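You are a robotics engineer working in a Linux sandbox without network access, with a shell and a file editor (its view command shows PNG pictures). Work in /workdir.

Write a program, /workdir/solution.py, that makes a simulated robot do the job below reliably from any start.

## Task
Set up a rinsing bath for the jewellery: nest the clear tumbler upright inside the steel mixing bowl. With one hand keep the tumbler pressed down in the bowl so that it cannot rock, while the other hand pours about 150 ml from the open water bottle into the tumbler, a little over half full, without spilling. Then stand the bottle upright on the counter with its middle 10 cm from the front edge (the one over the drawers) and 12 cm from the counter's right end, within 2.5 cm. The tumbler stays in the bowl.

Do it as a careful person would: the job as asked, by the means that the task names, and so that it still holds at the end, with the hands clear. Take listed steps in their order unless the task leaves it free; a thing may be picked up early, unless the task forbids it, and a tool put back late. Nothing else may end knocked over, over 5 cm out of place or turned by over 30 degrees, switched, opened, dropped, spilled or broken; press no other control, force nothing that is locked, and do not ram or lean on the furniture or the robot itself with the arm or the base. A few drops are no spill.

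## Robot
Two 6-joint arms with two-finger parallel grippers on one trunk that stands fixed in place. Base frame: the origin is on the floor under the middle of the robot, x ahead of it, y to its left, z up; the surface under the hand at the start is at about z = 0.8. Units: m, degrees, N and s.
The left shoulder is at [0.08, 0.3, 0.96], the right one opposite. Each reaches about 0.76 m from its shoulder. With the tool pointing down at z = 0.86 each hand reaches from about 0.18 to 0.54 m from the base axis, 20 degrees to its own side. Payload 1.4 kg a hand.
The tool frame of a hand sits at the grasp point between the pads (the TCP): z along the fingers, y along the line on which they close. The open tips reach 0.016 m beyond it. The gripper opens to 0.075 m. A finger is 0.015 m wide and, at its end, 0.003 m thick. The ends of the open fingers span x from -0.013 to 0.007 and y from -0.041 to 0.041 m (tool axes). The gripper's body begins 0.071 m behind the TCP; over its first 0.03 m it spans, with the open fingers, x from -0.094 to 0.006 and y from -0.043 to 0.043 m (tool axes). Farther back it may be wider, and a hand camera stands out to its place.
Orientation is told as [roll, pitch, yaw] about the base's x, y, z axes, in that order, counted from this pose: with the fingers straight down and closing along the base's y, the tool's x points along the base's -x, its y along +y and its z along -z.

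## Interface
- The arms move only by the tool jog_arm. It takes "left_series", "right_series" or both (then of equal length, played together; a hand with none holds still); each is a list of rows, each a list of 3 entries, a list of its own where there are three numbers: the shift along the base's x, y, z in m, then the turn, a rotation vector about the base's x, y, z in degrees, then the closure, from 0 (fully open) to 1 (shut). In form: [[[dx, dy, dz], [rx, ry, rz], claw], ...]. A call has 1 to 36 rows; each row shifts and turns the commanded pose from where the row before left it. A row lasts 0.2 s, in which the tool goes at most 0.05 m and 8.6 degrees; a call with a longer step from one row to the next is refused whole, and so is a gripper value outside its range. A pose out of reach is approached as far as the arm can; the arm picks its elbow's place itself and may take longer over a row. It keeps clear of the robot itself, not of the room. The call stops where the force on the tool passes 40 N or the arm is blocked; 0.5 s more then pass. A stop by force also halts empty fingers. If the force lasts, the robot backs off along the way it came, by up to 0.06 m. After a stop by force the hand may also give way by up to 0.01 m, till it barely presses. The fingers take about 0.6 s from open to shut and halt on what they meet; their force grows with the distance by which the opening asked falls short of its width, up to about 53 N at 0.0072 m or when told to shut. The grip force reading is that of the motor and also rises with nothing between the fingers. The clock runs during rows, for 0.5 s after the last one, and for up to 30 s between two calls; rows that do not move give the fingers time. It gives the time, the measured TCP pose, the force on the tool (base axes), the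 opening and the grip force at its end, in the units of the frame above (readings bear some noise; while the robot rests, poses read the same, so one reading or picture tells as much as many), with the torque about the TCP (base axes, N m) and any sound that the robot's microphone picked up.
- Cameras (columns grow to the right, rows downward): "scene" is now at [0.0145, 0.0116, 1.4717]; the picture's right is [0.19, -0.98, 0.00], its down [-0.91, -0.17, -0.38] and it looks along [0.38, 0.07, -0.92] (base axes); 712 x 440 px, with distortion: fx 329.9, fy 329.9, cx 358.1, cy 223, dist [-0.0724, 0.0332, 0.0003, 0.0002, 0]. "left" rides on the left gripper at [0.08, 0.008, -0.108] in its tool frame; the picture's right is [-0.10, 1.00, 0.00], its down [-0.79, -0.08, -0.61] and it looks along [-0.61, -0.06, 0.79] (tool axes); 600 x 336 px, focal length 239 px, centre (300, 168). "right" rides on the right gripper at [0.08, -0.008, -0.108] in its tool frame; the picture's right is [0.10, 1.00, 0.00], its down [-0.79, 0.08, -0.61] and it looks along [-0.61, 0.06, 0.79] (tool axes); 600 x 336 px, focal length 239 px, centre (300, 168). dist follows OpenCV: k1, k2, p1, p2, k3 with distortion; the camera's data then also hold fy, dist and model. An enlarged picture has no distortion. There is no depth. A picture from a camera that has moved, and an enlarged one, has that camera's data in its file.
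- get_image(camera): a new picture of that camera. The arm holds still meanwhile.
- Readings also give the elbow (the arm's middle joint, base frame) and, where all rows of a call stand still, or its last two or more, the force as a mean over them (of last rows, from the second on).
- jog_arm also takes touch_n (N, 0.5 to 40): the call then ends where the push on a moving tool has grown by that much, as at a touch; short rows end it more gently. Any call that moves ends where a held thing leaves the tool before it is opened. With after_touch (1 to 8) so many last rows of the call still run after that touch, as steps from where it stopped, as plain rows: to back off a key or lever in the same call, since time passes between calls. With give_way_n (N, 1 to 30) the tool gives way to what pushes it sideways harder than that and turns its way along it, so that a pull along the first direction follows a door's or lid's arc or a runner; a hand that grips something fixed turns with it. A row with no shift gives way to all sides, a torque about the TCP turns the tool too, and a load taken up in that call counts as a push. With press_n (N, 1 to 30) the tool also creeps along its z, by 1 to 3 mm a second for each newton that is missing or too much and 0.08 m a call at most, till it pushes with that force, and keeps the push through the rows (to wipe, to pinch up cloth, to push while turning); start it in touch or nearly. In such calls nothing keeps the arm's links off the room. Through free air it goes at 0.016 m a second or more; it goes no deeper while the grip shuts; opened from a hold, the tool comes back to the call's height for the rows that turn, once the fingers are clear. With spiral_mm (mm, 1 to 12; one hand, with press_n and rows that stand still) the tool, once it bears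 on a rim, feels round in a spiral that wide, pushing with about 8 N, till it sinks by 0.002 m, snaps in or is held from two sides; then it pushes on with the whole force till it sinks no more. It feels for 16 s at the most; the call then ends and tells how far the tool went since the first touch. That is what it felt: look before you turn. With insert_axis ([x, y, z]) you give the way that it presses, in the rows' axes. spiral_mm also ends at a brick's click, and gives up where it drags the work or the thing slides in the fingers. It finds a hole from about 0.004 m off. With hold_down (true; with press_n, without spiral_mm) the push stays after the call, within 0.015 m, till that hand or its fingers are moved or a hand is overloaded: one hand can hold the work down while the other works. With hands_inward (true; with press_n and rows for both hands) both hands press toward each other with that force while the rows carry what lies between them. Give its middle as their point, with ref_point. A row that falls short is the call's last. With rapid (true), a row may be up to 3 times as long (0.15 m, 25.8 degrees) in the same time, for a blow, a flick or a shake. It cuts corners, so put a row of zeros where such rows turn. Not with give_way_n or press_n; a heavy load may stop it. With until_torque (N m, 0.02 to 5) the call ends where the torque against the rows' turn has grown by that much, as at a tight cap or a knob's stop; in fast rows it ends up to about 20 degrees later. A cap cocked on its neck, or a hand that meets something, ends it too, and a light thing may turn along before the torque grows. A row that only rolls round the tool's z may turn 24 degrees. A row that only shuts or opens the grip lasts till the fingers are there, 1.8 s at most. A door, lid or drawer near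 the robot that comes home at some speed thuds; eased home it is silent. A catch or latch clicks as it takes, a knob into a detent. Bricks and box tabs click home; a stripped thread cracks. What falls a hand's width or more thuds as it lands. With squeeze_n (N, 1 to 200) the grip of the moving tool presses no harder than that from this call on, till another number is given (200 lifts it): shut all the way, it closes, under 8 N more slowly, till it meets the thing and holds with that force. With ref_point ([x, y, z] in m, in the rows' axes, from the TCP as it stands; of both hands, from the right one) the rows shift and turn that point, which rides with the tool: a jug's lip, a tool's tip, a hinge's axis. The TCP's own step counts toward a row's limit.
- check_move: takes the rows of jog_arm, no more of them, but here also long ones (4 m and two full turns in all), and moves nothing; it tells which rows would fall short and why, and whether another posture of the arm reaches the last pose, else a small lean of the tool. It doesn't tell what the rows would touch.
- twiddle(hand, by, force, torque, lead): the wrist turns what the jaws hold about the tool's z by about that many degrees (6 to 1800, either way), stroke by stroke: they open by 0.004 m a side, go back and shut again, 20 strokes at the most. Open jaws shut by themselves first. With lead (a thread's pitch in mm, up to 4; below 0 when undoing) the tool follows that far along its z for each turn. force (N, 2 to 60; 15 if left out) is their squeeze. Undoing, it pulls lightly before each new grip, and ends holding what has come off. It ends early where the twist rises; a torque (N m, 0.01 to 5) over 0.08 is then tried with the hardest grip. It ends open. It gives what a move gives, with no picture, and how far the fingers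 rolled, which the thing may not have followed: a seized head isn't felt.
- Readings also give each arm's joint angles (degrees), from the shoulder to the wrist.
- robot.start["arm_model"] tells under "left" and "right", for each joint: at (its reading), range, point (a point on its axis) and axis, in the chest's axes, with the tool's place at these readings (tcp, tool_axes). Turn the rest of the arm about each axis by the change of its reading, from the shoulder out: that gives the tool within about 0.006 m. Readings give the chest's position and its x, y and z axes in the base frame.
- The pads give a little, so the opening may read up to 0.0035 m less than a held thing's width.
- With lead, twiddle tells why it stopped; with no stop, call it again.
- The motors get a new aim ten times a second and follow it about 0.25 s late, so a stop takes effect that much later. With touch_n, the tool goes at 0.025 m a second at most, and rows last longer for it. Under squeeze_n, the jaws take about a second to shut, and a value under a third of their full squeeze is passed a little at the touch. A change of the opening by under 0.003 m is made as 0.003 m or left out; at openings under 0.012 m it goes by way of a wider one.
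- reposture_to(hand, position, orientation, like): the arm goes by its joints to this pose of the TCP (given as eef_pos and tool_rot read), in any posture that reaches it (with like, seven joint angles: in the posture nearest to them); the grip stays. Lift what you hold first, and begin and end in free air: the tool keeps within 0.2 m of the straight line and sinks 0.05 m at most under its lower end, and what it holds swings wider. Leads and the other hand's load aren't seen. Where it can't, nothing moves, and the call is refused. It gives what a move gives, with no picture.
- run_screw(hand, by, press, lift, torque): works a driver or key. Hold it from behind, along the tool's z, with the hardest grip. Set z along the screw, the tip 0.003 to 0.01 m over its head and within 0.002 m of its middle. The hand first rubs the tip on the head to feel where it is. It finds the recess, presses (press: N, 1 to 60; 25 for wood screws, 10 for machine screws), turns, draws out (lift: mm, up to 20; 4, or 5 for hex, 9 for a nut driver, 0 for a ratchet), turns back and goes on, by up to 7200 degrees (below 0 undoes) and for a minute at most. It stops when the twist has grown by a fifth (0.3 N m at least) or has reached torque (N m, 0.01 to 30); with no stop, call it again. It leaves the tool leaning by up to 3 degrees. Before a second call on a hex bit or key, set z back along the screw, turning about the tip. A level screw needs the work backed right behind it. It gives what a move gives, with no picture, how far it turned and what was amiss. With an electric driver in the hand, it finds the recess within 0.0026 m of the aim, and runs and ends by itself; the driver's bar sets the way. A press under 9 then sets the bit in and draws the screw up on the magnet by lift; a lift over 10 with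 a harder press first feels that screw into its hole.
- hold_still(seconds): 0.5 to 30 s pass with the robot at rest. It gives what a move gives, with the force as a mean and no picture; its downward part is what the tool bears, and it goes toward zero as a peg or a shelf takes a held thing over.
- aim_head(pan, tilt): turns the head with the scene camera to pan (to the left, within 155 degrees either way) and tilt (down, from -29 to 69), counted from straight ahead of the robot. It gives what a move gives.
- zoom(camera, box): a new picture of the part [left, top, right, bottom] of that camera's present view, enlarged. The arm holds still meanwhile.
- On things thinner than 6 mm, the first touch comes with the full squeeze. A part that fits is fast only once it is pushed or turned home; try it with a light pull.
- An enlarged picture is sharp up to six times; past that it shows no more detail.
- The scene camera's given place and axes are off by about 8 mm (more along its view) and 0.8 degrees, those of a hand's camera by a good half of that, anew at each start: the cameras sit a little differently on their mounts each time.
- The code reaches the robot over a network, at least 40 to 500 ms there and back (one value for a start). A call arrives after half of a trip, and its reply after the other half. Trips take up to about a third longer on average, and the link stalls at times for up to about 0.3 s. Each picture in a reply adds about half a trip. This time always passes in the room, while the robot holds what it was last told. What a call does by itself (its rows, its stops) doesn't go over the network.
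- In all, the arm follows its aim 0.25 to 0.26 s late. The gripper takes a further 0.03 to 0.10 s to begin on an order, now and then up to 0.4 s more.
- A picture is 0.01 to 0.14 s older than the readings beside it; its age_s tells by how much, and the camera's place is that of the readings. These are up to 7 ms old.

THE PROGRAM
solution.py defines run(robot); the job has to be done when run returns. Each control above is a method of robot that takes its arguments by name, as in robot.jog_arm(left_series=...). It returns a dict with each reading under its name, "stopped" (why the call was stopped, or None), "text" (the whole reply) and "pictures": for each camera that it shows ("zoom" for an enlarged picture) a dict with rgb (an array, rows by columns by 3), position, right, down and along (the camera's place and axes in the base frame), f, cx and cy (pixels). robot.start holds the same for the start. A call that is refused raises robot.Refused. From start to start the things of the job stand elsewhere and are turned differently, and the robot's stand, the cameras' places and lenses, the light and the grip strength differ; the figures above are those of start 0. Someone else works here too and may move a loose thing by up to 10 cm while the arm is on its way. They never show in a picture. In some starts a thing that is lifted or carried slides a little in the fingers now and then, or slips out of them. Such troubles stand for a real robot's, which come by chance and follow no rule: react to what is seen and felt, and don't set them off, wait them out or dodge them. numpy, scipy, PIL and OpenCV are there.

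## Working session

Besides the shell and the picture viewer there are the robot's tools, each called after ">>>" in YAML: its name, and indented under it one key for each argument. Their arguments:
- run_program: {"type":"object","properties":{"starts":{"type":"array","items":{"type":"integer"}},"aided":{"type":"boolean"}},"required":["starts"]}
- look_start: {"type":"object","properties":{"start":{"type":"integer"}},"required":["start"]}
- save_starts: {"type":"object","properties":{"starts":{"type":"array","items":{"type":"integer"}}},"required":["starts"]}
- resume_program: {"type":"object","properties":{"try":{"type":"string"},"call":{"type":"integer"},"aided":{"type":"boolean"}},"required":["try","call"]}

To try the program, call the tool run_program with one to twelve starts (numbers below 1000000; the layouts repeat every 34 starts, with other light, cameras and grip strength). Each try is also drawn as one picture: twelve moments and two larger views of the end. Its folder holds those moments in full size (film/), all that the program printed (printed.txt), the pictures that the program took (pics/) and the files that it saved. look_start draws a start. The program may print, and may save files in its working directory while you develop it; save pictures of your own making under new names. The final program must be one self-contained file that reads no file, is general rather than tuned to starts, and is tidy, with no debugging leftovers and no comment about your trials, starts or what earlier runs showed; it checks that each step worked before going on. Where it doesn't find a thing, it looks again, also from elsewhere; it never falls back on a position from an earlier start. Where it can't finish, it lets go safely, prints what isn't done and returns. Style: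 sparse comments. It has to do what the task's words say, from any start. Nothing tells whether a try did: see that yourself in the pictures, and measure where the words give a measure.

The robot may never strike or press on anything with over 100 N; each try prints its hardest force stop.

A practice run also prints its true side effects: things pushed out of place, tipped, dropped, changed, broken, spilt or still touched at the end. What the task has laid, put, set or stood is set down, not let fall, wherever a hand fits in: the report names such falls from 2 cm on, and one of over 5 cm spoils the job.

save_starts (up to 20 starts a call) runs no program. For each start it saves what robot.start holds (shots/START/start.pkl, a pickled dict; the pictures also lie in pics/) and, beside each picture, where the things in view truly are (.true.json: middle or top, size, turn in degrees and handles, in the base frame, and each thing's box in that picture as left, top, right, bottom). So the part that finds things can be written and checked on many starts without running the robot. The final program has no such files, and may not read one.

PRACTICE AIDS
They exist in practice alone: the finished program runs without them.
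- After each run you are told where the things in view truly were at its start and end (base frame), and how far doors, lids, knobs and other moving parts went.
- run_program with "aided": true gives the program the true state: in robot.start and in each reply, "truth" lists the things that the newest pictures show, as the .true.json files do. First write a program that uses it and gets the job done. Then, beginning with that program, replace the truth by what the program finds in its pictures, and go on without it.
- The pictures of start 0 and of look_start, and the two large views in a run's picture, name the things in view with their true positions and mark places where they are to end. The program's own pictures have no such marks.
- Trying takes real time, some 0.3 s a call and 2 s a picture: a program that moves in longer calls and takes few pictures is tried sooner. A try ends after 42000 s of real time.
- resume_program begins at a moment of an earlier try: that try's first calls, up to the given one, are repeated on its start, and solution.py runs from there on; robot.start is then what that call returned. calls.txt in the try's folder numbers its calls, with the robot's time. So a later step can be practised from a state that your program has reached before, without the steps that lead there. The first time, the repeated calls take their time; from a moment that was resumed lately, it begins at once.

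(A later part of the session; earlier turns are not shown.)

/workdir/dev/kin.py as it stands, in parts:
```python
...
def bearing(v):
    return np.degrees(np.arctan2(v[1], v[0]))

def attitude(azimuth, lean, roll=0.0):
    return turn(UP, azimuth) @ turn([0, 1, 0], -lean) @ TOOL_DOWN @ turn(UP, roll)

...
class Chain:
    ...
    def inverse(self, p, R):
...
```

>>> run_program:
  starts: [21,30,14]
  aided: true

```text
start 21: the program crashed; ended at 3 s after 1 calls; force stops 0; side effects: none; picture: runs/008_start21/film.png
truly, at the start (base frame, m): tumbler middle [0.491, 0.106, 0.846], turned 92.0 degrees; wash bowl top [0.515, -0.082, 0.804], turned -82.0 degrees; water bottle middle [0.468, -0.236, 0.906], turned 148.0 degrees; counter packing end top [0.54, -0.08, 0.8], turned -90.0 degrees; top right drawer middle [0.591, 0.381, 0.667], slid to 0.0 (shut 0.0, open 0.36); wash bowl middle [0.515, -0.082, 0.835], turned -82.0 degrees; lid middle [0.61, -0.3, 0.806], turned -90.0 degrees; receipt pad middle [0.715, 0.33, 0.802], turned -90.0 degrees; ink pad middle [0.719, 0.455, 0.806], turned -90.0 degrees; counter scale tare button middle [0.699, 0.09, 0.819], slid to -0.0 (shut 0.0, open 0.002); rubber stamp middle [0.8, 0.335, 0.839], turned -90.0 degrees; long gift box lid middle [0.722, -0.245, 0.879], turned to -0.0 degrees (shut 0.0, open 100.0); long gift box middle [0.722, -0.245, 0.837], turned -90.0 degrees; counter scale middle [0.785, 0.145, 0.809], turned -90.0 degrees; clear key middle [0.697, 0.006, 0.815], slid to -0.0 (shut 0.0, open 0.002); ring box lid middle [0.719, -0.412, 0.84], turned to -0.0 degrees (shut 0.0, open 100.0)
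truly, at the end (base frame, m): tumbler middle [0.491, 0.106, 0.846], turned 92.0 degrees; wash bowl top [0.515, -0.082, 0.804], turned -82.0 degrees; water bottle middle [0.468, -0.236, 0.906], turned 148.0 degrees; counter packing end top [0.54, -0.08, 0.8], turned -90.0 degrees; wash bowl middle [0.515, -0.082, 0.835], turned -82.0 degrees; lid middle [0.61, -0.3, 0.806], turned -90.0 degrees; receipt pad middle [0.715, 0.33, 0.802], turned -90.0 degrees; ink pad middle [0.719, 0.455, 0.806], turned -90.0 degrees; counter scale tare button middle [0.699, 0.09, 0.819], slid to -0.0 (shut 0.0, open 0.002); top right drawer middle [0.591, 0.381, 0.667], slid to 0.0 (shut 0.0, open 0.36)
truly, parts that move: top right drawer slides from 0 (shut) to 360 (open) mm: 0 at the start, 0 to 0 on the way, 0 at the end; counter scale tare button slides from 0 (shut) to 2 (open) mm: -0 at the start, -0 to -0 on the way, -0 at the end; long gift box lid turns from 0 (shut) to 100 (open) degrees: -0 at the start, -0 to -0 on the way, -0 at the end; clear key slides from 0 (shut) to 2 (open) mm: -0 at the start, -0 to -0 on the way, -0 at the end; ring box lid turns from 0 (shut) to 100 (open) degrees: -0 at the start, -0 to -0 on the way, -0 at the end
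real 4.358757972717285
Traceback (most recent call last):
  File "solution.py", line 157, in run
    topose({'left':([x,yl,z],attitude(al,lean)),'right':([x,yr,z],attitude(ar,lean))},'survey')
    ~~~~~~^^^^^^^^^^^^^^^^^^^^^^^^^^^^^^^^^^^^^^^^^^^^^^^^^^^^^^^^^^^^^^^^^^^^^^^^^^^^^^^^^^^^^
  File "solution.py", line 147, in topose
    def topose(d,tag): both({s:jpath(s,g.chain[s].inverse(np.array(p),R),3) for s,(p,R) in d.items()},tag)
                               ~~~~~^^^^^^^^^^^^^^^^^^^^^^^^^^^^^^^^^^^^^^^
  File "solution.py", line 145, in jpath
    ch=g.chain[s]; q0=ch.inverse(*cmd[s]); n=int(np.ceil(np.abs(q1-q0).max()/deg))+1
                                                                ~~^~~
TypeError: unsupported operand type(s) for -: 'NoneType' and 'float'

start 30: the program crashed; ended at 3 s after 1 calls; force stops 0; side effects: none; picture: runs/008_start30/film.png
truly, at the start (base frame, m): tumbler middle [0.535, 0.217, 0.846], turned -116.0 degrees; wash bowl top [0.483, 0.029, 0.804], turned 140.0 degrees; water bottle middle [0.389, -0.273, 0.906], turned 78.0 degrees; counter packing end top [0.49, -0.08, 0.8], turned -90.0 degrees; lid middle [0.56, -0.3, 0.806], turned -90.0 degrees; long gift box lid middle [0.672, -0.245, 0.879], turned to -0.0 degrees (shut 0.0, open 100.0); long gift box middle [0.672, -0.245, 0.837], turned -90.0 degrees; plus key middle [0.647, -0.087, 0.815], slid to -0.0 (shut 0.0, open 0.002); top right drawer middle [0.541, 0.381, 0.667], slid to 0.0 (shut 0.0, open 0.36); receipt pad middle [0.665, 0.33, 0.802], turned -90.0 degrees; minus key middle [0.677, -0.087, 0.815], slid to -0.0 (shut 0.0, open 0.002); wash bowl middle [0.483, 0.029, 0.835], turned 140.0 degrees; equals key middle [0.647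, -0.056, 0.815], slid to -0.0 (shut 0.0, open 0.002); times key middle [0.707, -0.087, 0.815], slid to -0.0 (shut 0.0, open 0.002); empty tape core middle [0.785, -0.395, 0.823], turned -90.0 degrees; 3 key middle [0.677, -0.056, 0.815], slid to -0.0 (shut 0.0, open 0.002)
truly, at the end (base frame, m): tumbler middle [0.535, 0.217, 0.846], turned -116.0 degrees; wash bowl top [0.483, 0.029, 0.804], turned 140.0 degrees; water bottle middle [0.389, -0.273, 0.906], turned 78.0 degrees; counter packing end top [0.49, -0.08, 0.8], turned -90.0 degrees; long gift box lid middle [0.672, -0.245, 0.879], turned to -0.0 degrees (shut 0.0, open 100.0); lid middle [0.56, -0.3, 0.806], turned -90.0 degrees; long gift box middle [0.672, -0.245, 0.837], turned -90.0 degrees; ring box lid middle [0.669, -0.412, 0.84], turned to -0.0 degrees (shut 0.0, open 100.0); ring box middle [0.67, -0.412, 0.818], turned -90.0 degrees; plus key middle [0.647, -0.087, 0.815], slid to -0.0 (shut 0.0, open 0.002); wash bowl middle [0.483, 0.029, 0.835], turned 140.0 degrees; receipt pad middle [0.665, 0.33, 0.802], turned -90.0 degrees; minus key middle [0.677, -0.087, 0.815], slid to -0.0 (shut 0.0, open 0.002); equals key middle [0.647, -0.056, 0.815], slid to -0.0 (shut 0.0, open 0.002); empty tape core middle [0.785, -0.395, 0.823], turned -90.0 degrees; times key middle [0.707, -0.087, 0.815], slid to -0.0 (shut 0.0, open 0.002)
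truly, parts that move: long gift box lid turns from 0 (shut) to 100 (open) degrees: -0 at the start, -0 to -0 on the way, -0 at the end; plus key slides from 0 (shut) to 2 (open) mm: -0 at the start, -0 to -0 on the way, -0 at the end; top right drawer slides from 0 (shut) to 360 (open) mm: 0 at the start, 0 to 0 on the way, 0 at the end; minus key slides from 0 (shut) to 2 (open) mm: -0 at the start, -0 to -0 on the way, -0 at the end; equals key slides from 0 (shut) to 2 (open) mm: -0 at the start, -0 to -0 on the way, -0 at the end; times key slides from 0 (shut) to 2 (open) mm: -0 at the start, -0 to -0 on the way, -0 at the end; 3 key slides from 0 (shut) to 2 (open) mm: -0 at the start, -0 to -0 on the way, -0 at the end; 0 key slides from 0 (shut) to 2 (open) mm: -0 at the start, -0 to -0 on the way, -0 at the end
real 3.872304916381836
Traceback (most recent call last):
  File "solution.py", line 157, in run
    topose({'left':([x,yl,z],attitude(al,lean)),'right':([x,yr,z],attitude(ar,lean))},'survey')
    ~~~~~~^^^^^^^^^^^^^^^^^^^^^^^^^^^^^^^^^^^^^^^^^^^^^^^^^^^^^^^^^^^^^^^^^^^^^^^^^^^^^^^^^^^^^
  File "solution.py", line 147, in topose
    def topose(d,tag): both({s:jpath(s,g.chain[s].inverse(np.array(p),R),3) for s,(p,R) in d.items()},tag)
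                               ~~~~~^^^^^^^^^^^^^^^^^^^^^^^^^^^^^^^^^^^^^^^
  File "solution.py", line 145, in jpath
    ch=g.chain[s]; q0=ch.inverse(*cmd[s]); n=int(np.ceil(np.abs(q1-q0).max()/deg))+1
                                                                ~~^~~
TypeError: unsupported operand type(s) for -: 'NoneType' and 'float'

start 14: the program crashed; ended at 3 s after 1 calls; force stops 0; side effects: none; picture: runs/008_start14/film.png
truly, at the start (base frame, m): tumbler middle [0.649, 0.154, 0.846], turned 20.0 degrees; wash bowl top [0.616, -0.016, 0.804], turned -85.0 degrees; water bottle middle [0.573, -0.247, 0.906], turned -97.0 degrees; counter packing end top [0.59, -0.08, 0.8], turned -90.0 degrees; lid middle [0.66, -0.3, 0.806], turned -90.0 degrees; top right drawer middle [0.641, 0.381, 0.667], slid to 0.0 (shut 0.0, open 0.36); wash bowl middle [0.616, -0.016, 0.835], turned -85.0 degrees; receipt pad middle [0.765, 0.33, 0.802], turned -90.0 degrees; long gift box lid middle [0.772, -0.245, 0.879], turned to -0.0 degrees (shut 0.0, open 100.0); long gift box middle [0.772, -0.245, 0.837], turned -90.0 degrees; ring box lid middle [0.769, -0.412, 0.84], turned to -0.0 degrees (shut 0.0, open 100.0); ring box middle [0.77, -0.412, 0.818], turned -90.0 degrees; ink pad middle [0.769, 0.455, 0.806], turned -90.0 degrees; counter scale tare button middle [0.749, 0.09, 0.819], slid to -0.0 (shut 0.0, open 0.002); plus key middle [0.747, -0.086, 0.815], slid to -0.0 (shut 0.0, open 0.002); equals key middle [0.747, -0.055, 0.815], slid to -0.0 (shut 0.0, open 0.002)
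truly, at the end (base frame, m): tumbler middle [0.649, 0.154, 0.846], turned 20.0 degrees; wash bowl top [0.616, -0.016, 0.804], turned -85.0 degrees; water bottle middle [0.573, -0.247, 0.906], turned -97.0 degrees; counter packing end top [0.59, -0.08, 0.8], turned -90.0 degrees; lid middle [0.66, -0.3, 0.806], turned -90.0 degrees; long gift box lid middle [0.772, -0.245, 0.879], turned to -0.0 degrees (shut 0.0, open 100.0); wash bowl middle [0.616, -0.016, 0.835], turned -85.0 degrees
truly, parts that move: top right drawer slides from 0 (shut) to 360 (open) mm: 0 at the start, 0 to 0 on the way, 0 at the end; long gift box lid turns from 0 (shut) to 100 (open) degrees: -0 at the start, -0 to -0 on the way, -0 at the end; ring box lid turns from 0 (shut) to 100 (open) degrees: -0 at the start, -0 to -0 on the way, -0 at the end; counter scale tare button slides from 0 (shut) to 2 (open) mm: -0 at the start, -0 to -0 on the way, -0 at the end; plus key slides from 0 (shut) to 2 (open) mm: -0 at the start, -0 to -0 on the way, -0 at the end; equals key slides from 0 (shut) to 2 (open) mm: -0 at the start, -0 to -0 on the way, -0 at the end
real 3.806929588317871
Traceback (most recent call last):
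  File "solution.py", line 157, in run
    topose({'left':([x,yl,z],attitude(al,lean)),'right':([x,yr,z],attitude(ar,lean))},'survey')
    ~~~~~~^^^^^^^^^^^^^^^^^^^^^^^^^^^^^^^^^^^^^^^^^^^^^^^^^^^^^^^^^^^^^^^^^^^^^^^^^^^^^^^^^^^^^
  File "solution.py", line 147, in topose
    def topose(d,tag): both({s:jpath(s,g.chain[s].inverse(np.array(p),R),3) for s,(p,R) in d.items()},tag)
                               ~~~~~^^^^^^^^^^^^^^^^^^^^^^^^^^^^^^^^^^^^^^^
  File "solution.py", line 145, in jpath
    ch=g.chain[s]; q0=ch.inverse(*cmd[s]); n=int(np.ceil(np.abs(q1-q0).max()/deg))+1
                                                                ~~^~~
TypeError: unsupported operand type(s) for -: 'NoneType' and 'float'
```

```bash
ls /workdir/runs
```

```text
003_start5
004_start5
005_start5
006_start5
007_start5
008_start14
008_start21
008_start30
```

```bash
cd /workdir && ls && ls dev runs && cat dev/kin.py && cat dev/rig.py && cat dev/e6.py
```

```text
dev
pics
runs
shots
solution.py
start0
view
dev:
e2.py
e3.py
e4.py
e5.py
e6.py
geo.py
geo2.py
kin.py
mont.py
rig.py
summ.py
t_kin.py
truecam.py
truth.py
util.py

runs:
003_start5
004_start5
005_start5
006_start5
007_start5
008_start14
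008_start21
008_start30
import numpy as np, cv2
from scipy.spatial.transform import Rotation as Rot

UP = np.array([0.0, 0.0, 1.0])
TOOL_DOWN = np.diag([-1.0, 1.0, -1.0])
LIMITS = np.array([[-140, 140], [-85, 115], [18, 172], [-85, 85], [-85, 85], [-115, 115]])

def turn(axis, deg):
    return Rot.from_rotvec(np.radians(deg) * np.asarray(axis, float)).as_matrix()

def unit(v):
    return v / np.linalg.norm(v)

def heading(deg):
    return np.array([np.cos(np.radians(deg)), np.sin(np.radians(deg)), 0.0])

def bearing(v):
    return np.degrees(np.arctan2(v[1], v[0]))

def attitude(azimuth, lean, roll=0.0):
    return turn(UP, azimuth) @ turn([0, 1, 0], -lean) @ TOOL_DOWN @ turn(UP, roll)

def rotvec(R):
    return np.degrees(Rot.from_matrix(R).as_rotvec())

class Chain:
    UPPER, FORE, BEND, WRIST, HAND, OFFSET, SHOULDER = 0.264, 0.2522, 13.76, 0.074, 0.1663, 0.044, 0.02
    def __init__(self, base):
        self.base = np.array(base, float)
    def forward(self, q, links=False):
        out = heading(q[0])
        along = lambda a: out * np.sin(np.radians(a)) + UP * np.cos(np.radians(a))
        shoulder = self.base + self.SHOULDER * out
        elbow = shoulder + self.UPPER * along(q[1])
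        wrist = elbow + self.FORE * along(q[1] + q[2] - self.BEND)
        pitch = q[1] + q[2] + q[3]
        knuckle = wrist + self.WRIST * along(pitch)
        R = attitude(q[0], 180 - pitch) @ turn([1, 0, 0], q[4]) @ turn(UP, q[5])
        p = knuckle + R @ [self.OFFSET, 0, self.HAND]
        return (shoulder, elbow, wrist, knuckle) if links else (p, R)
    def inverse(self, p, R):
        knuckle = p - R @ [self.OFFSET, 0, self.HAND] - self.base
        azimuth = bearing(knuckle)
        out = heading(azimuth)
        pitch = np.degrees(np.arctan2(R[:, 2] @ out, R[2, 2])) % 360
        local = attitude(azimuth, 180 - pitch).T @ R
        swing, roll = np.degrees([np.arctan2(-local[1, 2], local[2, 2]), np.arctan2(-local[0, 1], local[0, 0])])
        r = knuckle @ out - self.SHOULDER - self.WRIST * np.sin(np.radians(pitch))
        h = knuckle[2] - self.WRIST * np.cos(np.radians(pitch))
        c = (r * r + h * h - self.UPPER ** 2 - self.FORE ** 2) / (2 * self.UPPER * self.FORE)
        if abs(c) > 1:
            return None
        fold = np.arccos(c)
        upper = np.degrees(np.arctan2(r, h) - np.arctan2(self.FORE * np.sin(fold), self.UPPER + self.FORE * c))
        elbow = np.degrees(fold) + self.BEND
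        q = np.array([azimuth, upper, elbow, pitch - upper - elbow, swing, roll])
        return q if np.all((q >= LIMITS[:, 0]) & (q <= LIMITS[:, 1])) else None

def read_pose(r, side):
    return np.array(r[side + '_eef_pos']), Rot.from_euler('xyz', r[side + '_tool_rot'], degrees=True).as_matrix() @ TOOL_DOWN
import pickle
class Rig:
    def __init__(self, robot):
        self.robot = robot; self.last = robot.start
        self.chain = {'left': Chain([0.06, 0.3, 0.96]), 'right': Chain([0.06, -0.3, 0.96])}
        self.claw = {s: float(np.clip(1-robot.start[s+'_gripper_width']/0.075,0,1)) if robot.start[s+'_finger_force']<3 else 1.0 for s in ('left','right')}
        self.log = []
        self.truth = {}
        self.note(robot.start, 'start')
    def note(self, r, tag):
        for t in r.get('truth') or []:
            if 'centre' in t: self.truth[t['name']] = t
            elif 'top' in t: self.truth[t['name']+'_top'] = t
        if 'left_eef_pos' in r: self.last = r
        e = {k: v for k, v in r.items() if k not in ('pictures', 'text')}
        e['tag'] = tag; e['n'] = len(self.log)
        e['cams'] = {c: {k: v for k, v in p.items() if k != 'rgb'} for c, p in (r.get('pictures') or {}).items()}
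        self.log.append(e)
        return r
    def save(self):
        pickle.dump(self.log, open('log.pkl', 'wb'))
    def pose(self, side): return read_pose(self.last, side)
    def jog(self, tag='', **kw):
        r = self.note(self.robot.jog_arm(**kw), tag)
        extra = {k: v for k, v in r.items() if ' ' in k and not any(w in k for w in ('joint angles', 'chest', 'head pan', 'allow', 'mean force', 'still pressing'))}
        if r['stopped'] or extra: print('   !', tag, str(r['stopped'])[:100], '' if r['stopped'] else str(extra)[:300])
        return r
    def rows(self, side, poses):
        rows = []
        for (p0, R0), (p1, R1) in zip(poses, poses[1:]):
            rows.append([(p1 - p0).tolist(), rotvec(R1 @ R0.T).tolist(), self.claw[side]])
        return rows
    def play(self, side, poses, tag='', **kw):
        rows = self.rows(side, poses)
        for i in range(0, len(rows), 36):
            r = self.jog(tag, **{side + '_series': rows[i:i + 36]}, **kw)
            if r['stopped']: break
        return r
    def line(self, side, p, R=None, step=0.015, deg=4.0, tag='', **kw):
        p0, R0 = self.pose(side); p = np.array(p, float)
        R = R0 if R is None else R
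        w = rotvec(R @ R0.T)
        n = int(max(1, np.ceil(np.linalg.norm(p - p0) / step), np.ceil(np.linalg.norm(w) / deg)))
        r = self.play(side, [(p0 + (p - p0) * u, turn(w, u) @ R0) for u in np.linspace(0, 1, n + 1)], tag, **kw)
        p1, R1 = self.pose(side)
        print(f'{len(self.log)-1} {tag} {side} err mm', np.round((p1 - p) * 1000, 1), 'deg', np.round(rotvec(R1 @ R.T), 1), 'F', r[side + '_ft_force'], 'q', r[side+'_joint angles'])
        return r
    def go(self, side, p, R=None, tries=2, **kw):
        R = self.pose(side)[1] if R is None else R
        for k in range(tries):
            r = self.line(side, p, R, **kw)
            if r['stopped']: break
            p1, R1 = self.pose(side)
            if np.linalg.norm(p1 - p) < 0.002 and np.linalg.norm(rotvec(R1 @ R.T)) < 0.7: break
        return r
    def grip(self, side, claw, **kw):
        self.claw[side] = claw
        r = self.jog('grip', **{side + '_series': [[[0, 0, 0], [0, 0, 0], claw]] * 3}, **kw)
        print(len(self.log)-1, 'grip', side, r[side + '_gripper_width'], r[side + '_finger_force'], self.pose(side)[0])
        return r
    def snap(self, cam, tag='snap'):
        return self.note(self.robot.get_image(camera=cam), tag)['pictures'][cam]
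    def zoom(self, cam, box, tag='zoom'):
        return self.note(self.robot.zoom(camera=cam, box=[int(b) for b in box]), tag)['pictures']['zoom']
    def scene_zoom(self, P, size, tag='zoom'):
        c = self.robot.start['pictures'].get('scene') or self.snap('scene')
        d = np.array(P) - c['position']; z = d @ c['along']
        u, v = c['cx'] + c['f'] * (d @ c['right']) / z, c['cy'] + c['f'] * (d @ c['down']) / z
        h = c['f'] * size / z / 2
        return self.zoom('scene', [max(0, u - 1.6 * h), max(0, v - h), min(712, u + 1.6 * h), min(440, v + h)], tag)
    def still(self, s=1.0, tag='still'):
        return self.note(self.robot.hold_still(seconds=s), tag)
import time
def run(robot):
    t0=time.time()
    g = Rig(robot); S=('left','right')
    cmd={s:g.pose(s) for s in S}; rec=[]
    def both(paths,tag):
        n=max(len(p) for p in paths.values())
        rows={s:g.rows(s,[cmd[s]]+list(p)+[p[-1]]*(n-len(p))) for s,p in paths.items()}
        for i in range(0,n,36): r=g.jog(tag,**{s+'_series':rows[s][i:i+36] for s in rows})
        for s,p in paths.items(): cmd[s]=p[-1]
        rec.append((tag,{s:(g.chain[s].inverse(*cmd[s]),g.chain[s].inverse(*g.pose(s)),r[s+'_ft_force']) for s in S}))
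    def jpath(s,q1,deg=4):
        ch=g.chain[s]; q0=ch.inverse(*cmd[s]); n=int(np.ceil(np.abs(q1-q0).max()/deg))+1
        return [ch.forward(q0+(q1-q0)*u) for u in np.linspace(0,1,n+1)[1:]]
    def topose(d,tag): both({s:jpath(s,g.chain[s].inverse(np.array(p),R),3) for s,(p,R) in d.items()},tag)
    try:
        paths={}
        for s in S:
            p,R=cmd[s]; az=bearing(p-g.chain[s].base); paths[s]=[]; lean=0
            for z in np.linspace(p[2],1.07,11)[1:]:
                while g.chain[s].inverse(np.r_[p[:2],z+0.015],turn(heading(az+90),-lean)@R) is None: lean+=1
                paths[s].append((np.r_[p[:2],z],turn(heading(az+90),-lean)@R))
        both(paths,'rise')
        for k,(x,z,lean,yl,yr,al,ar) in enumerate([(0.33,1.07,12,0.2,-0.22,-10,5),(0.42,1.08,18,0.17,-0.2,-10,8),(0.5,1.08,28,0.2,-0.24,-25,20)]):
            topose({'left':([x,yl,z],attitude(al,lean)),'right':([x,yr,z],attitude(ar,lean))},'survey')
            g.snap('left'); g.snap('right')
        for x,z,lean in[(0.45,1.1,70),(0.58,1.1,55)]:
            topose({'left':([x,0.2,z],attitude(-12,lean)),'right':([x,-0.2,z],attitude(12,lean))},'id')
            q={s:g.chain[s].inverse(*cmd[s]) for s in S}
            for u in(1,2,1,0,0.5,0.25,-0.1,0):
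                both({s:jpath(s,q[s]+u*np.array([3*(1 if s=='left' else -1),-3,-3,-3,5,5]),2) for s in S},'id')
            g.snap('left'); g.snap('right')
    finally:
        g.save(); pickle.dump(rec,open('rec.pkl','wb')); print('real',time.time()-t0)
```

```bash
cd /workdir && cat dev/util.py dev/mont.py dev/truth.py dev/geo.py; cat dev/e5.py
```

```text
import numpy as np, json, pickle, glob, cv2, os
from PIL import Image
def load_pic(f):
    c=json.load(open(f[:-4]+'.json'))
    c={k:(np.array(v,float) if isinstance(v,list) else v) for k,v in c.items()}
    c['rgb']=np.array(Image.open(f).convert('RGB')); return c
def proj(c,P):
    d=np.atleast_2d(P)-c['position']; z=d@c['along']
    x,y=d@c['right']/z,d@c['down']/z
    if 'dist' in c:
        k1,k2,p1,p2,k3=c['dist']; r2=x*x+y*y; k=1+k1*r2+k2*r2*r2+k3*r2**3
        x,y=x*k+2*p1*x*y+p2*(r2+2*x*x), y*k+p1*(r2+2*y*y)+2*p2*x*y
    uv=np.stack([c['cx']+c['f']*x,c['cy']+c.get('fy',c['f'])*y],-1); uv[z<0.01]=np.nan
    return uv
def circ(c,r,z=None,n=60):
    a=np.linspace(0,2*np.pi,n); P=np.array(c,float)+r*np.stack([np.cos(a),np.sin(a),0*a],1)
    if z is not None: P[:,2]=z
    return P
def dots(im,uv,col,s=1,r=1):
    for u,v in uv:
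        if np.isfinite(u) and abs(u)<1e4 and abs(v)<1e4: cv2.circle(im,(int(round((u+.5)*s-.5)),int(round((v+.5)*s-.5))),r,col,-1)
def sheet(ims,cols,out):
    w=max(i.shape[1] for i in ims);h=max(i.shape[0] for i in ims)
    W=np.zeros((h*((len(ims)+cols-1)//cols),w*cols,3),np.uint8)
    for k,i in enumerate(ims):
        if i.ndim==2: i=np.dstack([i]*3)
        W[(k//cols)*h:(k//cols)*h+i.shape[0],(k%cols)*w:(k%cols)*w+i.shape[1]]=i
    Image.fromarray(W).save(out)
def label(im,t):
    cv2.putText(im,t,(3,14),cv2.FONT_HERSHEY_SIMPLEX,0.45,(0,0,0),3); cv2.putText(im,t,(3,14),cv2.FONT_HERSHEY_SIMPLEX,0.45,(255,255,0),1); return im
import sys
from PIL import Image, ImageDraw
out=sys.argv[1]; cols=int(sys.argv[2]); sc=float(sys.argv[3]); fs=sys.argv[4:]
ims=[Image.open(f).convert('RGB') for f in fs]
ims=[i.resize((int(i.width*sc),int(i.height*sc)),Image.LANCZOS) for i in ims]
w=max(i.width for i in ims); h=max(i.height for i in ims)
W=Image.new('RGB',(w*cols,h*((len(ims)+cols-1)//cols)))
d=ImageDraw.Draw(W)
for k,i in enumerate(ims):
    W.paste(i,((k%cols)*w,(k//cols)*h)); d.text(((k%cols)*w+3,(k//cols)*h+2),'/'.join(fs[k].replace('/pics','').split('/')[-2:]),fill=(255,255,0))
W.save(out)
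import json,numpy as np
def layout(s):
    s%=34; T={}
    for c in ['scene','left','right']:
        for t in json.load(open(f'/workdir/shots/{s}/pics/000_{c}.true.json'))['things']:
            if 'centre' in t: T.setdefault(t['name'],np.array(t['centre']))
            elif t['name']=='wash bowl': T.setdefault('wash bowl',np.array(t['top'])+[0,0,.031])
    T['corner']=T['lid']+[-0.21,-0.15,-0.006]
    return T
import sys; sys.path.insert(0,'dev')
from kin import *; from truth import *
from scipy.spatial import cKDTree
def seg(a,b,n): return np.linspace(a,b,n)
def hand_pts(w):
    h=w/2; P=[]
    for s in(-1,1):
        for u in np.linspace(0,1,9):
            z=0.016-0.082*u; x0=-0.008-0.086*u; t=0.003+0.03*u
            for y in(h,h+t): P+=list(seg([x0,s*y,z],[0.007,s*y,z],2+int(u*7)))
    for z in(-0.068,-0.088):
        for y in np.linspace(-max(h+0.033,.055),max(h+0.033,.055),10): P+=list(seg([-0.094,y,z],[0.006,y,z],7))
    P=np.array(P); r=np.zeros(len(P))
    S=[([-0.044,0,z],0.031) for z in(-0.11,-0.13,-0.15,-0.17,-0.19)]+[([-0.085,0,-0.105],0.02),([0.088,0,-0.116],0.02)]+[(p,0.008) for p in seg([0.08,0,-0.115],[-0.01,0,-0.14],6)]
    return np.r_[P,[s[0] for s in S]],np.r_[r,[s[1] for s in S]]
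def arm_pts(ch,p,R,w):
    q=ch.inverse(p,R)
    if q is None: return None
    P,r=hand_pts(w); P=P@R.T+p
    sh,el,wr,kn=ch.forward(q,True)
    a5=-attitude(q[0],180-q[1]-q[2]-q[3])[:,0]
    E=np.r_[seg(el,wr,10),seg(wr,kn+0.055*a5,4),[kn+0.06*a5]]
    return np.r_[P,E],np.r_[r,np.full(len(E),0.036)],q
PROF=np.array([[0,.03],[.01,.032],[.135,.032],[.16,.026],[.185,.015],[.197,.017],[.213,.013]])
def bottle_pts():
    h=np.linspace(0,.213,30); r=np.interp(h,*PROF.T); a=np.linspace(0,2*np.pi,16,endpoint=False)
    return np.array([[rr*np.cos(t),rr*np.sin(t),hh] for hh,rr in zip(h,r) for t in a])
BP=bottle_pts()
def cyl(P,r,c,R,z1):
    d=np.hypot(*(P[:,:2]-c[:2]).T)-R; e=P[:,2]-z1
    return (np.where((d>0)&(e>0),np.hypot(d,e),np.maximum(d,e))-r).min()
L=Chain([.06,.3,.96]); Rr=Chain([.06,-.3,.96])
def pour(C,beta,sig,tau,z,alpha=18,hg=0.078,back=0.012):
    Rb=turn(UP,beta)@turn([0,1,0],tau); R=Rb@turn(UP,sig)@attitude(0,90-alpha)
    lip=C-back*heading(beta); lip[2]=z; base=lip-Rb@[0.012,0,0.213]
    return base+hg*Rb[:,2],R,BP@Rb.T+base
def ev(C,K,beta,sig,lean=56,daz=0):
    az=bearing(C-L.base)+daz; p=C+0.035*heading(az+90); p[2]=0.886
    A=arm_pts(L,p,attitude(az,lean),0.008)
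    if A is None: return None
    tr=cKDTree(A[0]); out=[]
    for tau in(50,60,70,80,88):
        for z in np.arange(0.91,1.03,0.004):
            p,R,B=pour(C,beta,sig,tau,z); a=arm_pts(Rr,p,R,0.061)
            if a is None: return None
            P=np.r_[a[0],B]; r=np.r_[a[1],np.zeros(len(B))]
            over=P[:,0]>K[0]-r
            cl=min(cyl(P,r,C,.04,.896),cyl(P,r,C,.085,.87),(P[over,2]-r[over]).min()-.8)
            if cl>0.014: break
        d=np.linalg.norm(P[:,None]-A[0][None],axis=2)-r[:,None]-A[1][None]
        box=np.maximum(K[0]+0.257-P[:,0],P[:,2]-0.885)-r
        out.append((z,d[:len(a[0])].min(),d[len(a[0]):].min(),box.min(),a[2]))
    return out
if __name__=='__main__':
  for s in[24,31,7,18,14]:
    T=layout(s); C=T['wash bowl']; print('start',s,C)
    for beta in(60,75,90):
        for sig in(-30,-45,-60):
            o=ev(C,T['corner'],beta,sig)
            if o is None: print('  ',beta,sig,'--'); continue
            print('  ',beta,sig,'z',[round(x[0]*1000-896) for x in o],'arm',[round(x[1]*1000) for x in o],'bot',round(min(x[2] for x in o)*1000),'box',round(min(x[3] for x in o)*1000),'q',np.round(o[3][4]))
def run(robot):
    g = Rig(robot); g.claw={'left':1.0,'right':1.0}
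    try:
        g.still(0.5)
        g.go('right',[0.46,-0.18,0.97],attitude(17,72),tag='lift')
        ch=g.chain['right']
        def stroke(dq,n,tag,hold=1.5):
            p,R=g.pose('right'); q=ch.inverse(p,R)
            g.play('right',[ch.forward(q+np.array(dq)*u) for u in np.linspace(0,1,n+1)],tag)
            r=g.still(hold,tag); print(tag,r['right_mean force'],r['right_ft_torque'],r['right_eef_pos'],r['right_joint angles'])
            return np.array(r['right_mean force'])
        def zs(dz,n,tag,hold=1.5):
            g.jog(tag,right_series=[[[0,0,dz/n],[0,0,0],1.0]]*n)
            r=g.still(hold,tag); print(tag,r['right_mean force'],r['right_ft_torque'],r['right_eef_pos'],r['right_joint angles'])
            return np.array(r['right_mean force'])
        for amp,n in [(0.04,8),(0.04,20),(0.06,20)]:
            for k in range(3):
                a=zs(amp,n,'up'); b=zs(-amp,n,'dn'); print('  z avg',amp,n,np.round((a+b)/2,2))
        for dq,n in [([0,-3,-3,-4,0,0],10),([0,-3,-3,-4,0,0],25),([3,-4,-4,-5,5,5],25)]:
            for k in range(3):
                a=stroke(dq,n,'up'); b=stroke(-np.array(dq),n,'dn'); print('  q avg',dq,n,np.round((a+b)/2,2))
    finally:
        g.save()
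```

```bash
cd /workdir && cat > /tmp/t.py <<'E'
import sys; sys.path.insert(0,'dev')
from kin import *
L=Chain([.06,.3,.96])
for x in (0.25,0.3,0.35,0.4,0.45,0.5,0.55,0.6):
    out=[]
    for z in (1.0,1.04,1.08,1.12,1.16,1.2):
        l=None
        for lean in range(0,90):
            p=np.array([x,0.2,z]); 
            if L.inverse(p,attitude(bearing(p-L.base),lean)) is not None: l=lean;break
        out.append(l)
    print(x,out)
E
python /tmp/t.py; python - <<'E'
import pickle
r=pickle.load(open('/workdir/shots/0/start.pkl','rb'))
print({k:v for k,v in r.items() if k not in('pictures','text')})
E
```

```text
0.25 [0, 6, 16, 26, 35, 44]
0.3 [0, 5, 15, 24, 33, 41]
0.35 [0, 7, 16, 24, 32, 40]
0.4 [3, 10, 18, 25, 33, 41]
0.45 [8, 14, 21, 29, 36, 44]
0.5 [14, 20, 27, 33, 41, 49]
0.55 [22, 28, 34, 41, 48, 56]
0.6 [32, 37, 43, 49, 56, 63]
{'stopped': None, 't': 0.0, 'left_eef_pos': [0.3966, 0.2998, 0.8862], 'left_tool_rot': [0.3, 0.0, -0.5], 'left_ft_force': [0.3, -0.6, 0.2], 'left_ft_torque': [-0.01, -0.03, -0.01], 'left_gripper_width': 0.0749, 'left_finger_force': 0.0, 'left_joint angles': [0.2, 26.6, 0.0, 93.1, 60.3, 90.3, -0.3], 'left_elbow': [0.1979, 0.2991, 1.1961], 'right_eef_pos': [0.3949, -0.301, 0.8857], 'right_tool_rot': [0.2, 0.5, 0.1], 'right_ft_force': [-1.6, -1.5, -0.5], 'right_ft_torque': [0.03, 0.0, -0.03], 'right_gripper_width': 0.0749, 'right_finger_force': 0.1, 'right_joint angles': [-0.2, 26.7, 0.0, 93.3, 60.6, 89.8, -0.3], 'right_elbow': [0.1991, -0.2998, 1.196], 'chest position': [0.0002, 0.0, 0.96], 'chest axes': [[1.0, 0.0, 0.0], [0.0, 1.0, 0.0], [0.0, 0.0, 1.0]], 'head pan, tilt': [10.8, 67.5], 'arm_model': {'left': {'at': [0.21, 26.63, 0.0, 93.1, 60.32, 90.26, -0.34], 'range': [[-148.0, 173.0], [-88.0, 118.0], [0.0, 0.0], [2.0, 175.0], [-88.0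, 88.0], [2.0, 178.0], [-118.0, 118.0]], 'point': [[0.06, 0.3, -0.0409], [0.08, 0.2999, 0.0], [0.08, 0.2999, 0.0], [0.1983, 0.2995, 0.236], [0.4408, 0.2986, 0.1666], [0.4803, 0.2985, 0.0926], [0.4407, 0.2988, 0.0573]], 'axis': [[0.0, 0.0, -1.0], [0.0037, 1.0, 0.0], [0.0, 0.0, 0.0], [0.0037, 1.0, 0.0], [0.0037, 1.0, 0.0], [1.0, -0.0037, -0.0008], [0.0008, -0.0046, 1.0]], 'slides': [False, False, False, False, False, False, False], 'tcp': [0.3966, 0.2998, -0.0737], 'tool_axes': [[-1.0, 0.0095, 0.0008], [0.0095, 0.9999, 0.0046], [-0.0008, 0.0046, -1.0]]}, 'right': {'at': [-0.21, 26.68, 0.0, 93.26, 60.56, 89.85, -0.28], 'range': [[-148.0, 173.0], [-88.0, 118.0], [0.0, 0.0], [2.0, 175.0], [-88.0, 88.0], [2.0, 178.0], [-118.0, 118.0]], 'point': [[0.06, -0.3, -0.0409], [0.08, -0.3, 0.0], [0.08, -0.3, 0.0], [0.1985, -0.3005, 0.2359], [0.4408, -0.3014, 0.1656], [0.4796, -0.3015, 0.0913], [0.4398, -0.3013, 0.0563]], 'axis': [[0.0, 0.0, 1.0], [0.0036, 1.0, 0.0], [0.0, 0.0, 0.0], [0.0036, 1.0, 0.0], [0.0036, 1.0, 0.0], [-1.0, 0.0036, 0.0087], [-0.0087, 0.0027, -1.0]], 'slides': [False, False, False, False, False, False, False], 'tcp': [0.3947, -0.301, -0.0743], 'tool_axes': [[-1.0, -0.0013, 0.0087], [-0.0013, 1.0, 0.0027], [-0.0087, 0.0027, -1.0]]}}}
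```

```bash
cd /workdir && sed -i 's/\[(0.33,1.07,12,0.2,-0.22,-10,5),(0.42,1.08,18,0.17,-0.2,-10,8),(0.5,1.08,28,0.2,-0.24,-25,20)\]/[(0.33,1.08,20,0.2,-0.22,-10,5),(0.42,1.08,24,0.17,-0.2,-10,8),(0.48,1.08,32,0.2,-0.24,-25,20)]/' dev/e6.py && cat dev/kin.py dev/rig.py dev/e6.py > solution.py && cat > /tmp/t.py <<'E'
import sys; sys.path.insert(0,'dev')
from kin import *
L=Chain([.06,.3,.96]);R=Chain([.06,-.3,.96])
for x,z,lean,yl,yr,al,ar in [(0.33,1.08,20,0.2,-0.22,-10,5),(0.42,1.08,24,0.17,-0.2,-10,8),(0.48,1.08,32,0.2,-0.24,-25,20)]:
    print(L.inverse(np.array([x,yl,z]),attitude(al,lean)),R.inverse(np.array([x,yr,z]),attitude(ar,lean)))
for x,z,lean in[(0.45,1.1,70),(0.58,1.1,55)]:
    print(L.inverse(np.array([x,.2,z]),attitude(-12,lean)),R.inverse(np.array([x,-.2,z]),attitude(12,lean)))
E
python /tmp/t.py
```

```text
[-20.90801018  -1.09073389  82.21832655  79.20581667  -3.71085703
 -10.26459472] [17.17059542 -2.40772646 83.48100815 79.34168255  4.13494439 11.4566219 ]
[-20.61178352  16.90933777  62.24078444  77.21501022  -4.29559009
  -9.71262105] [16.11845292 14.45354286 65.47800657 76.28216276  3.2928464   7.42477039]
[-11.8593128   20.4385368   59.91610577  68.32455185   6.91942346
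  11.19870872] [  6.53169399  18.44213166  62.66256013  67.60889581  -7.08964567
 -11.48073962]
[-15.66679031 -17.60672864 118.65159551   8.99289857  -3.44538027
  -1.25563006] [ 15.66679031 -17.60672864 118.65159551   8.99289857   3.44538027
   1.25563006]
[-10.5900297   21.08444433  67.13814055  36.7855676    1.1549417
   0.8088353 ] [10.5900297  21.08444433 67.13814055 36.7855676  -1.1549417  -0.8088353 ]
```

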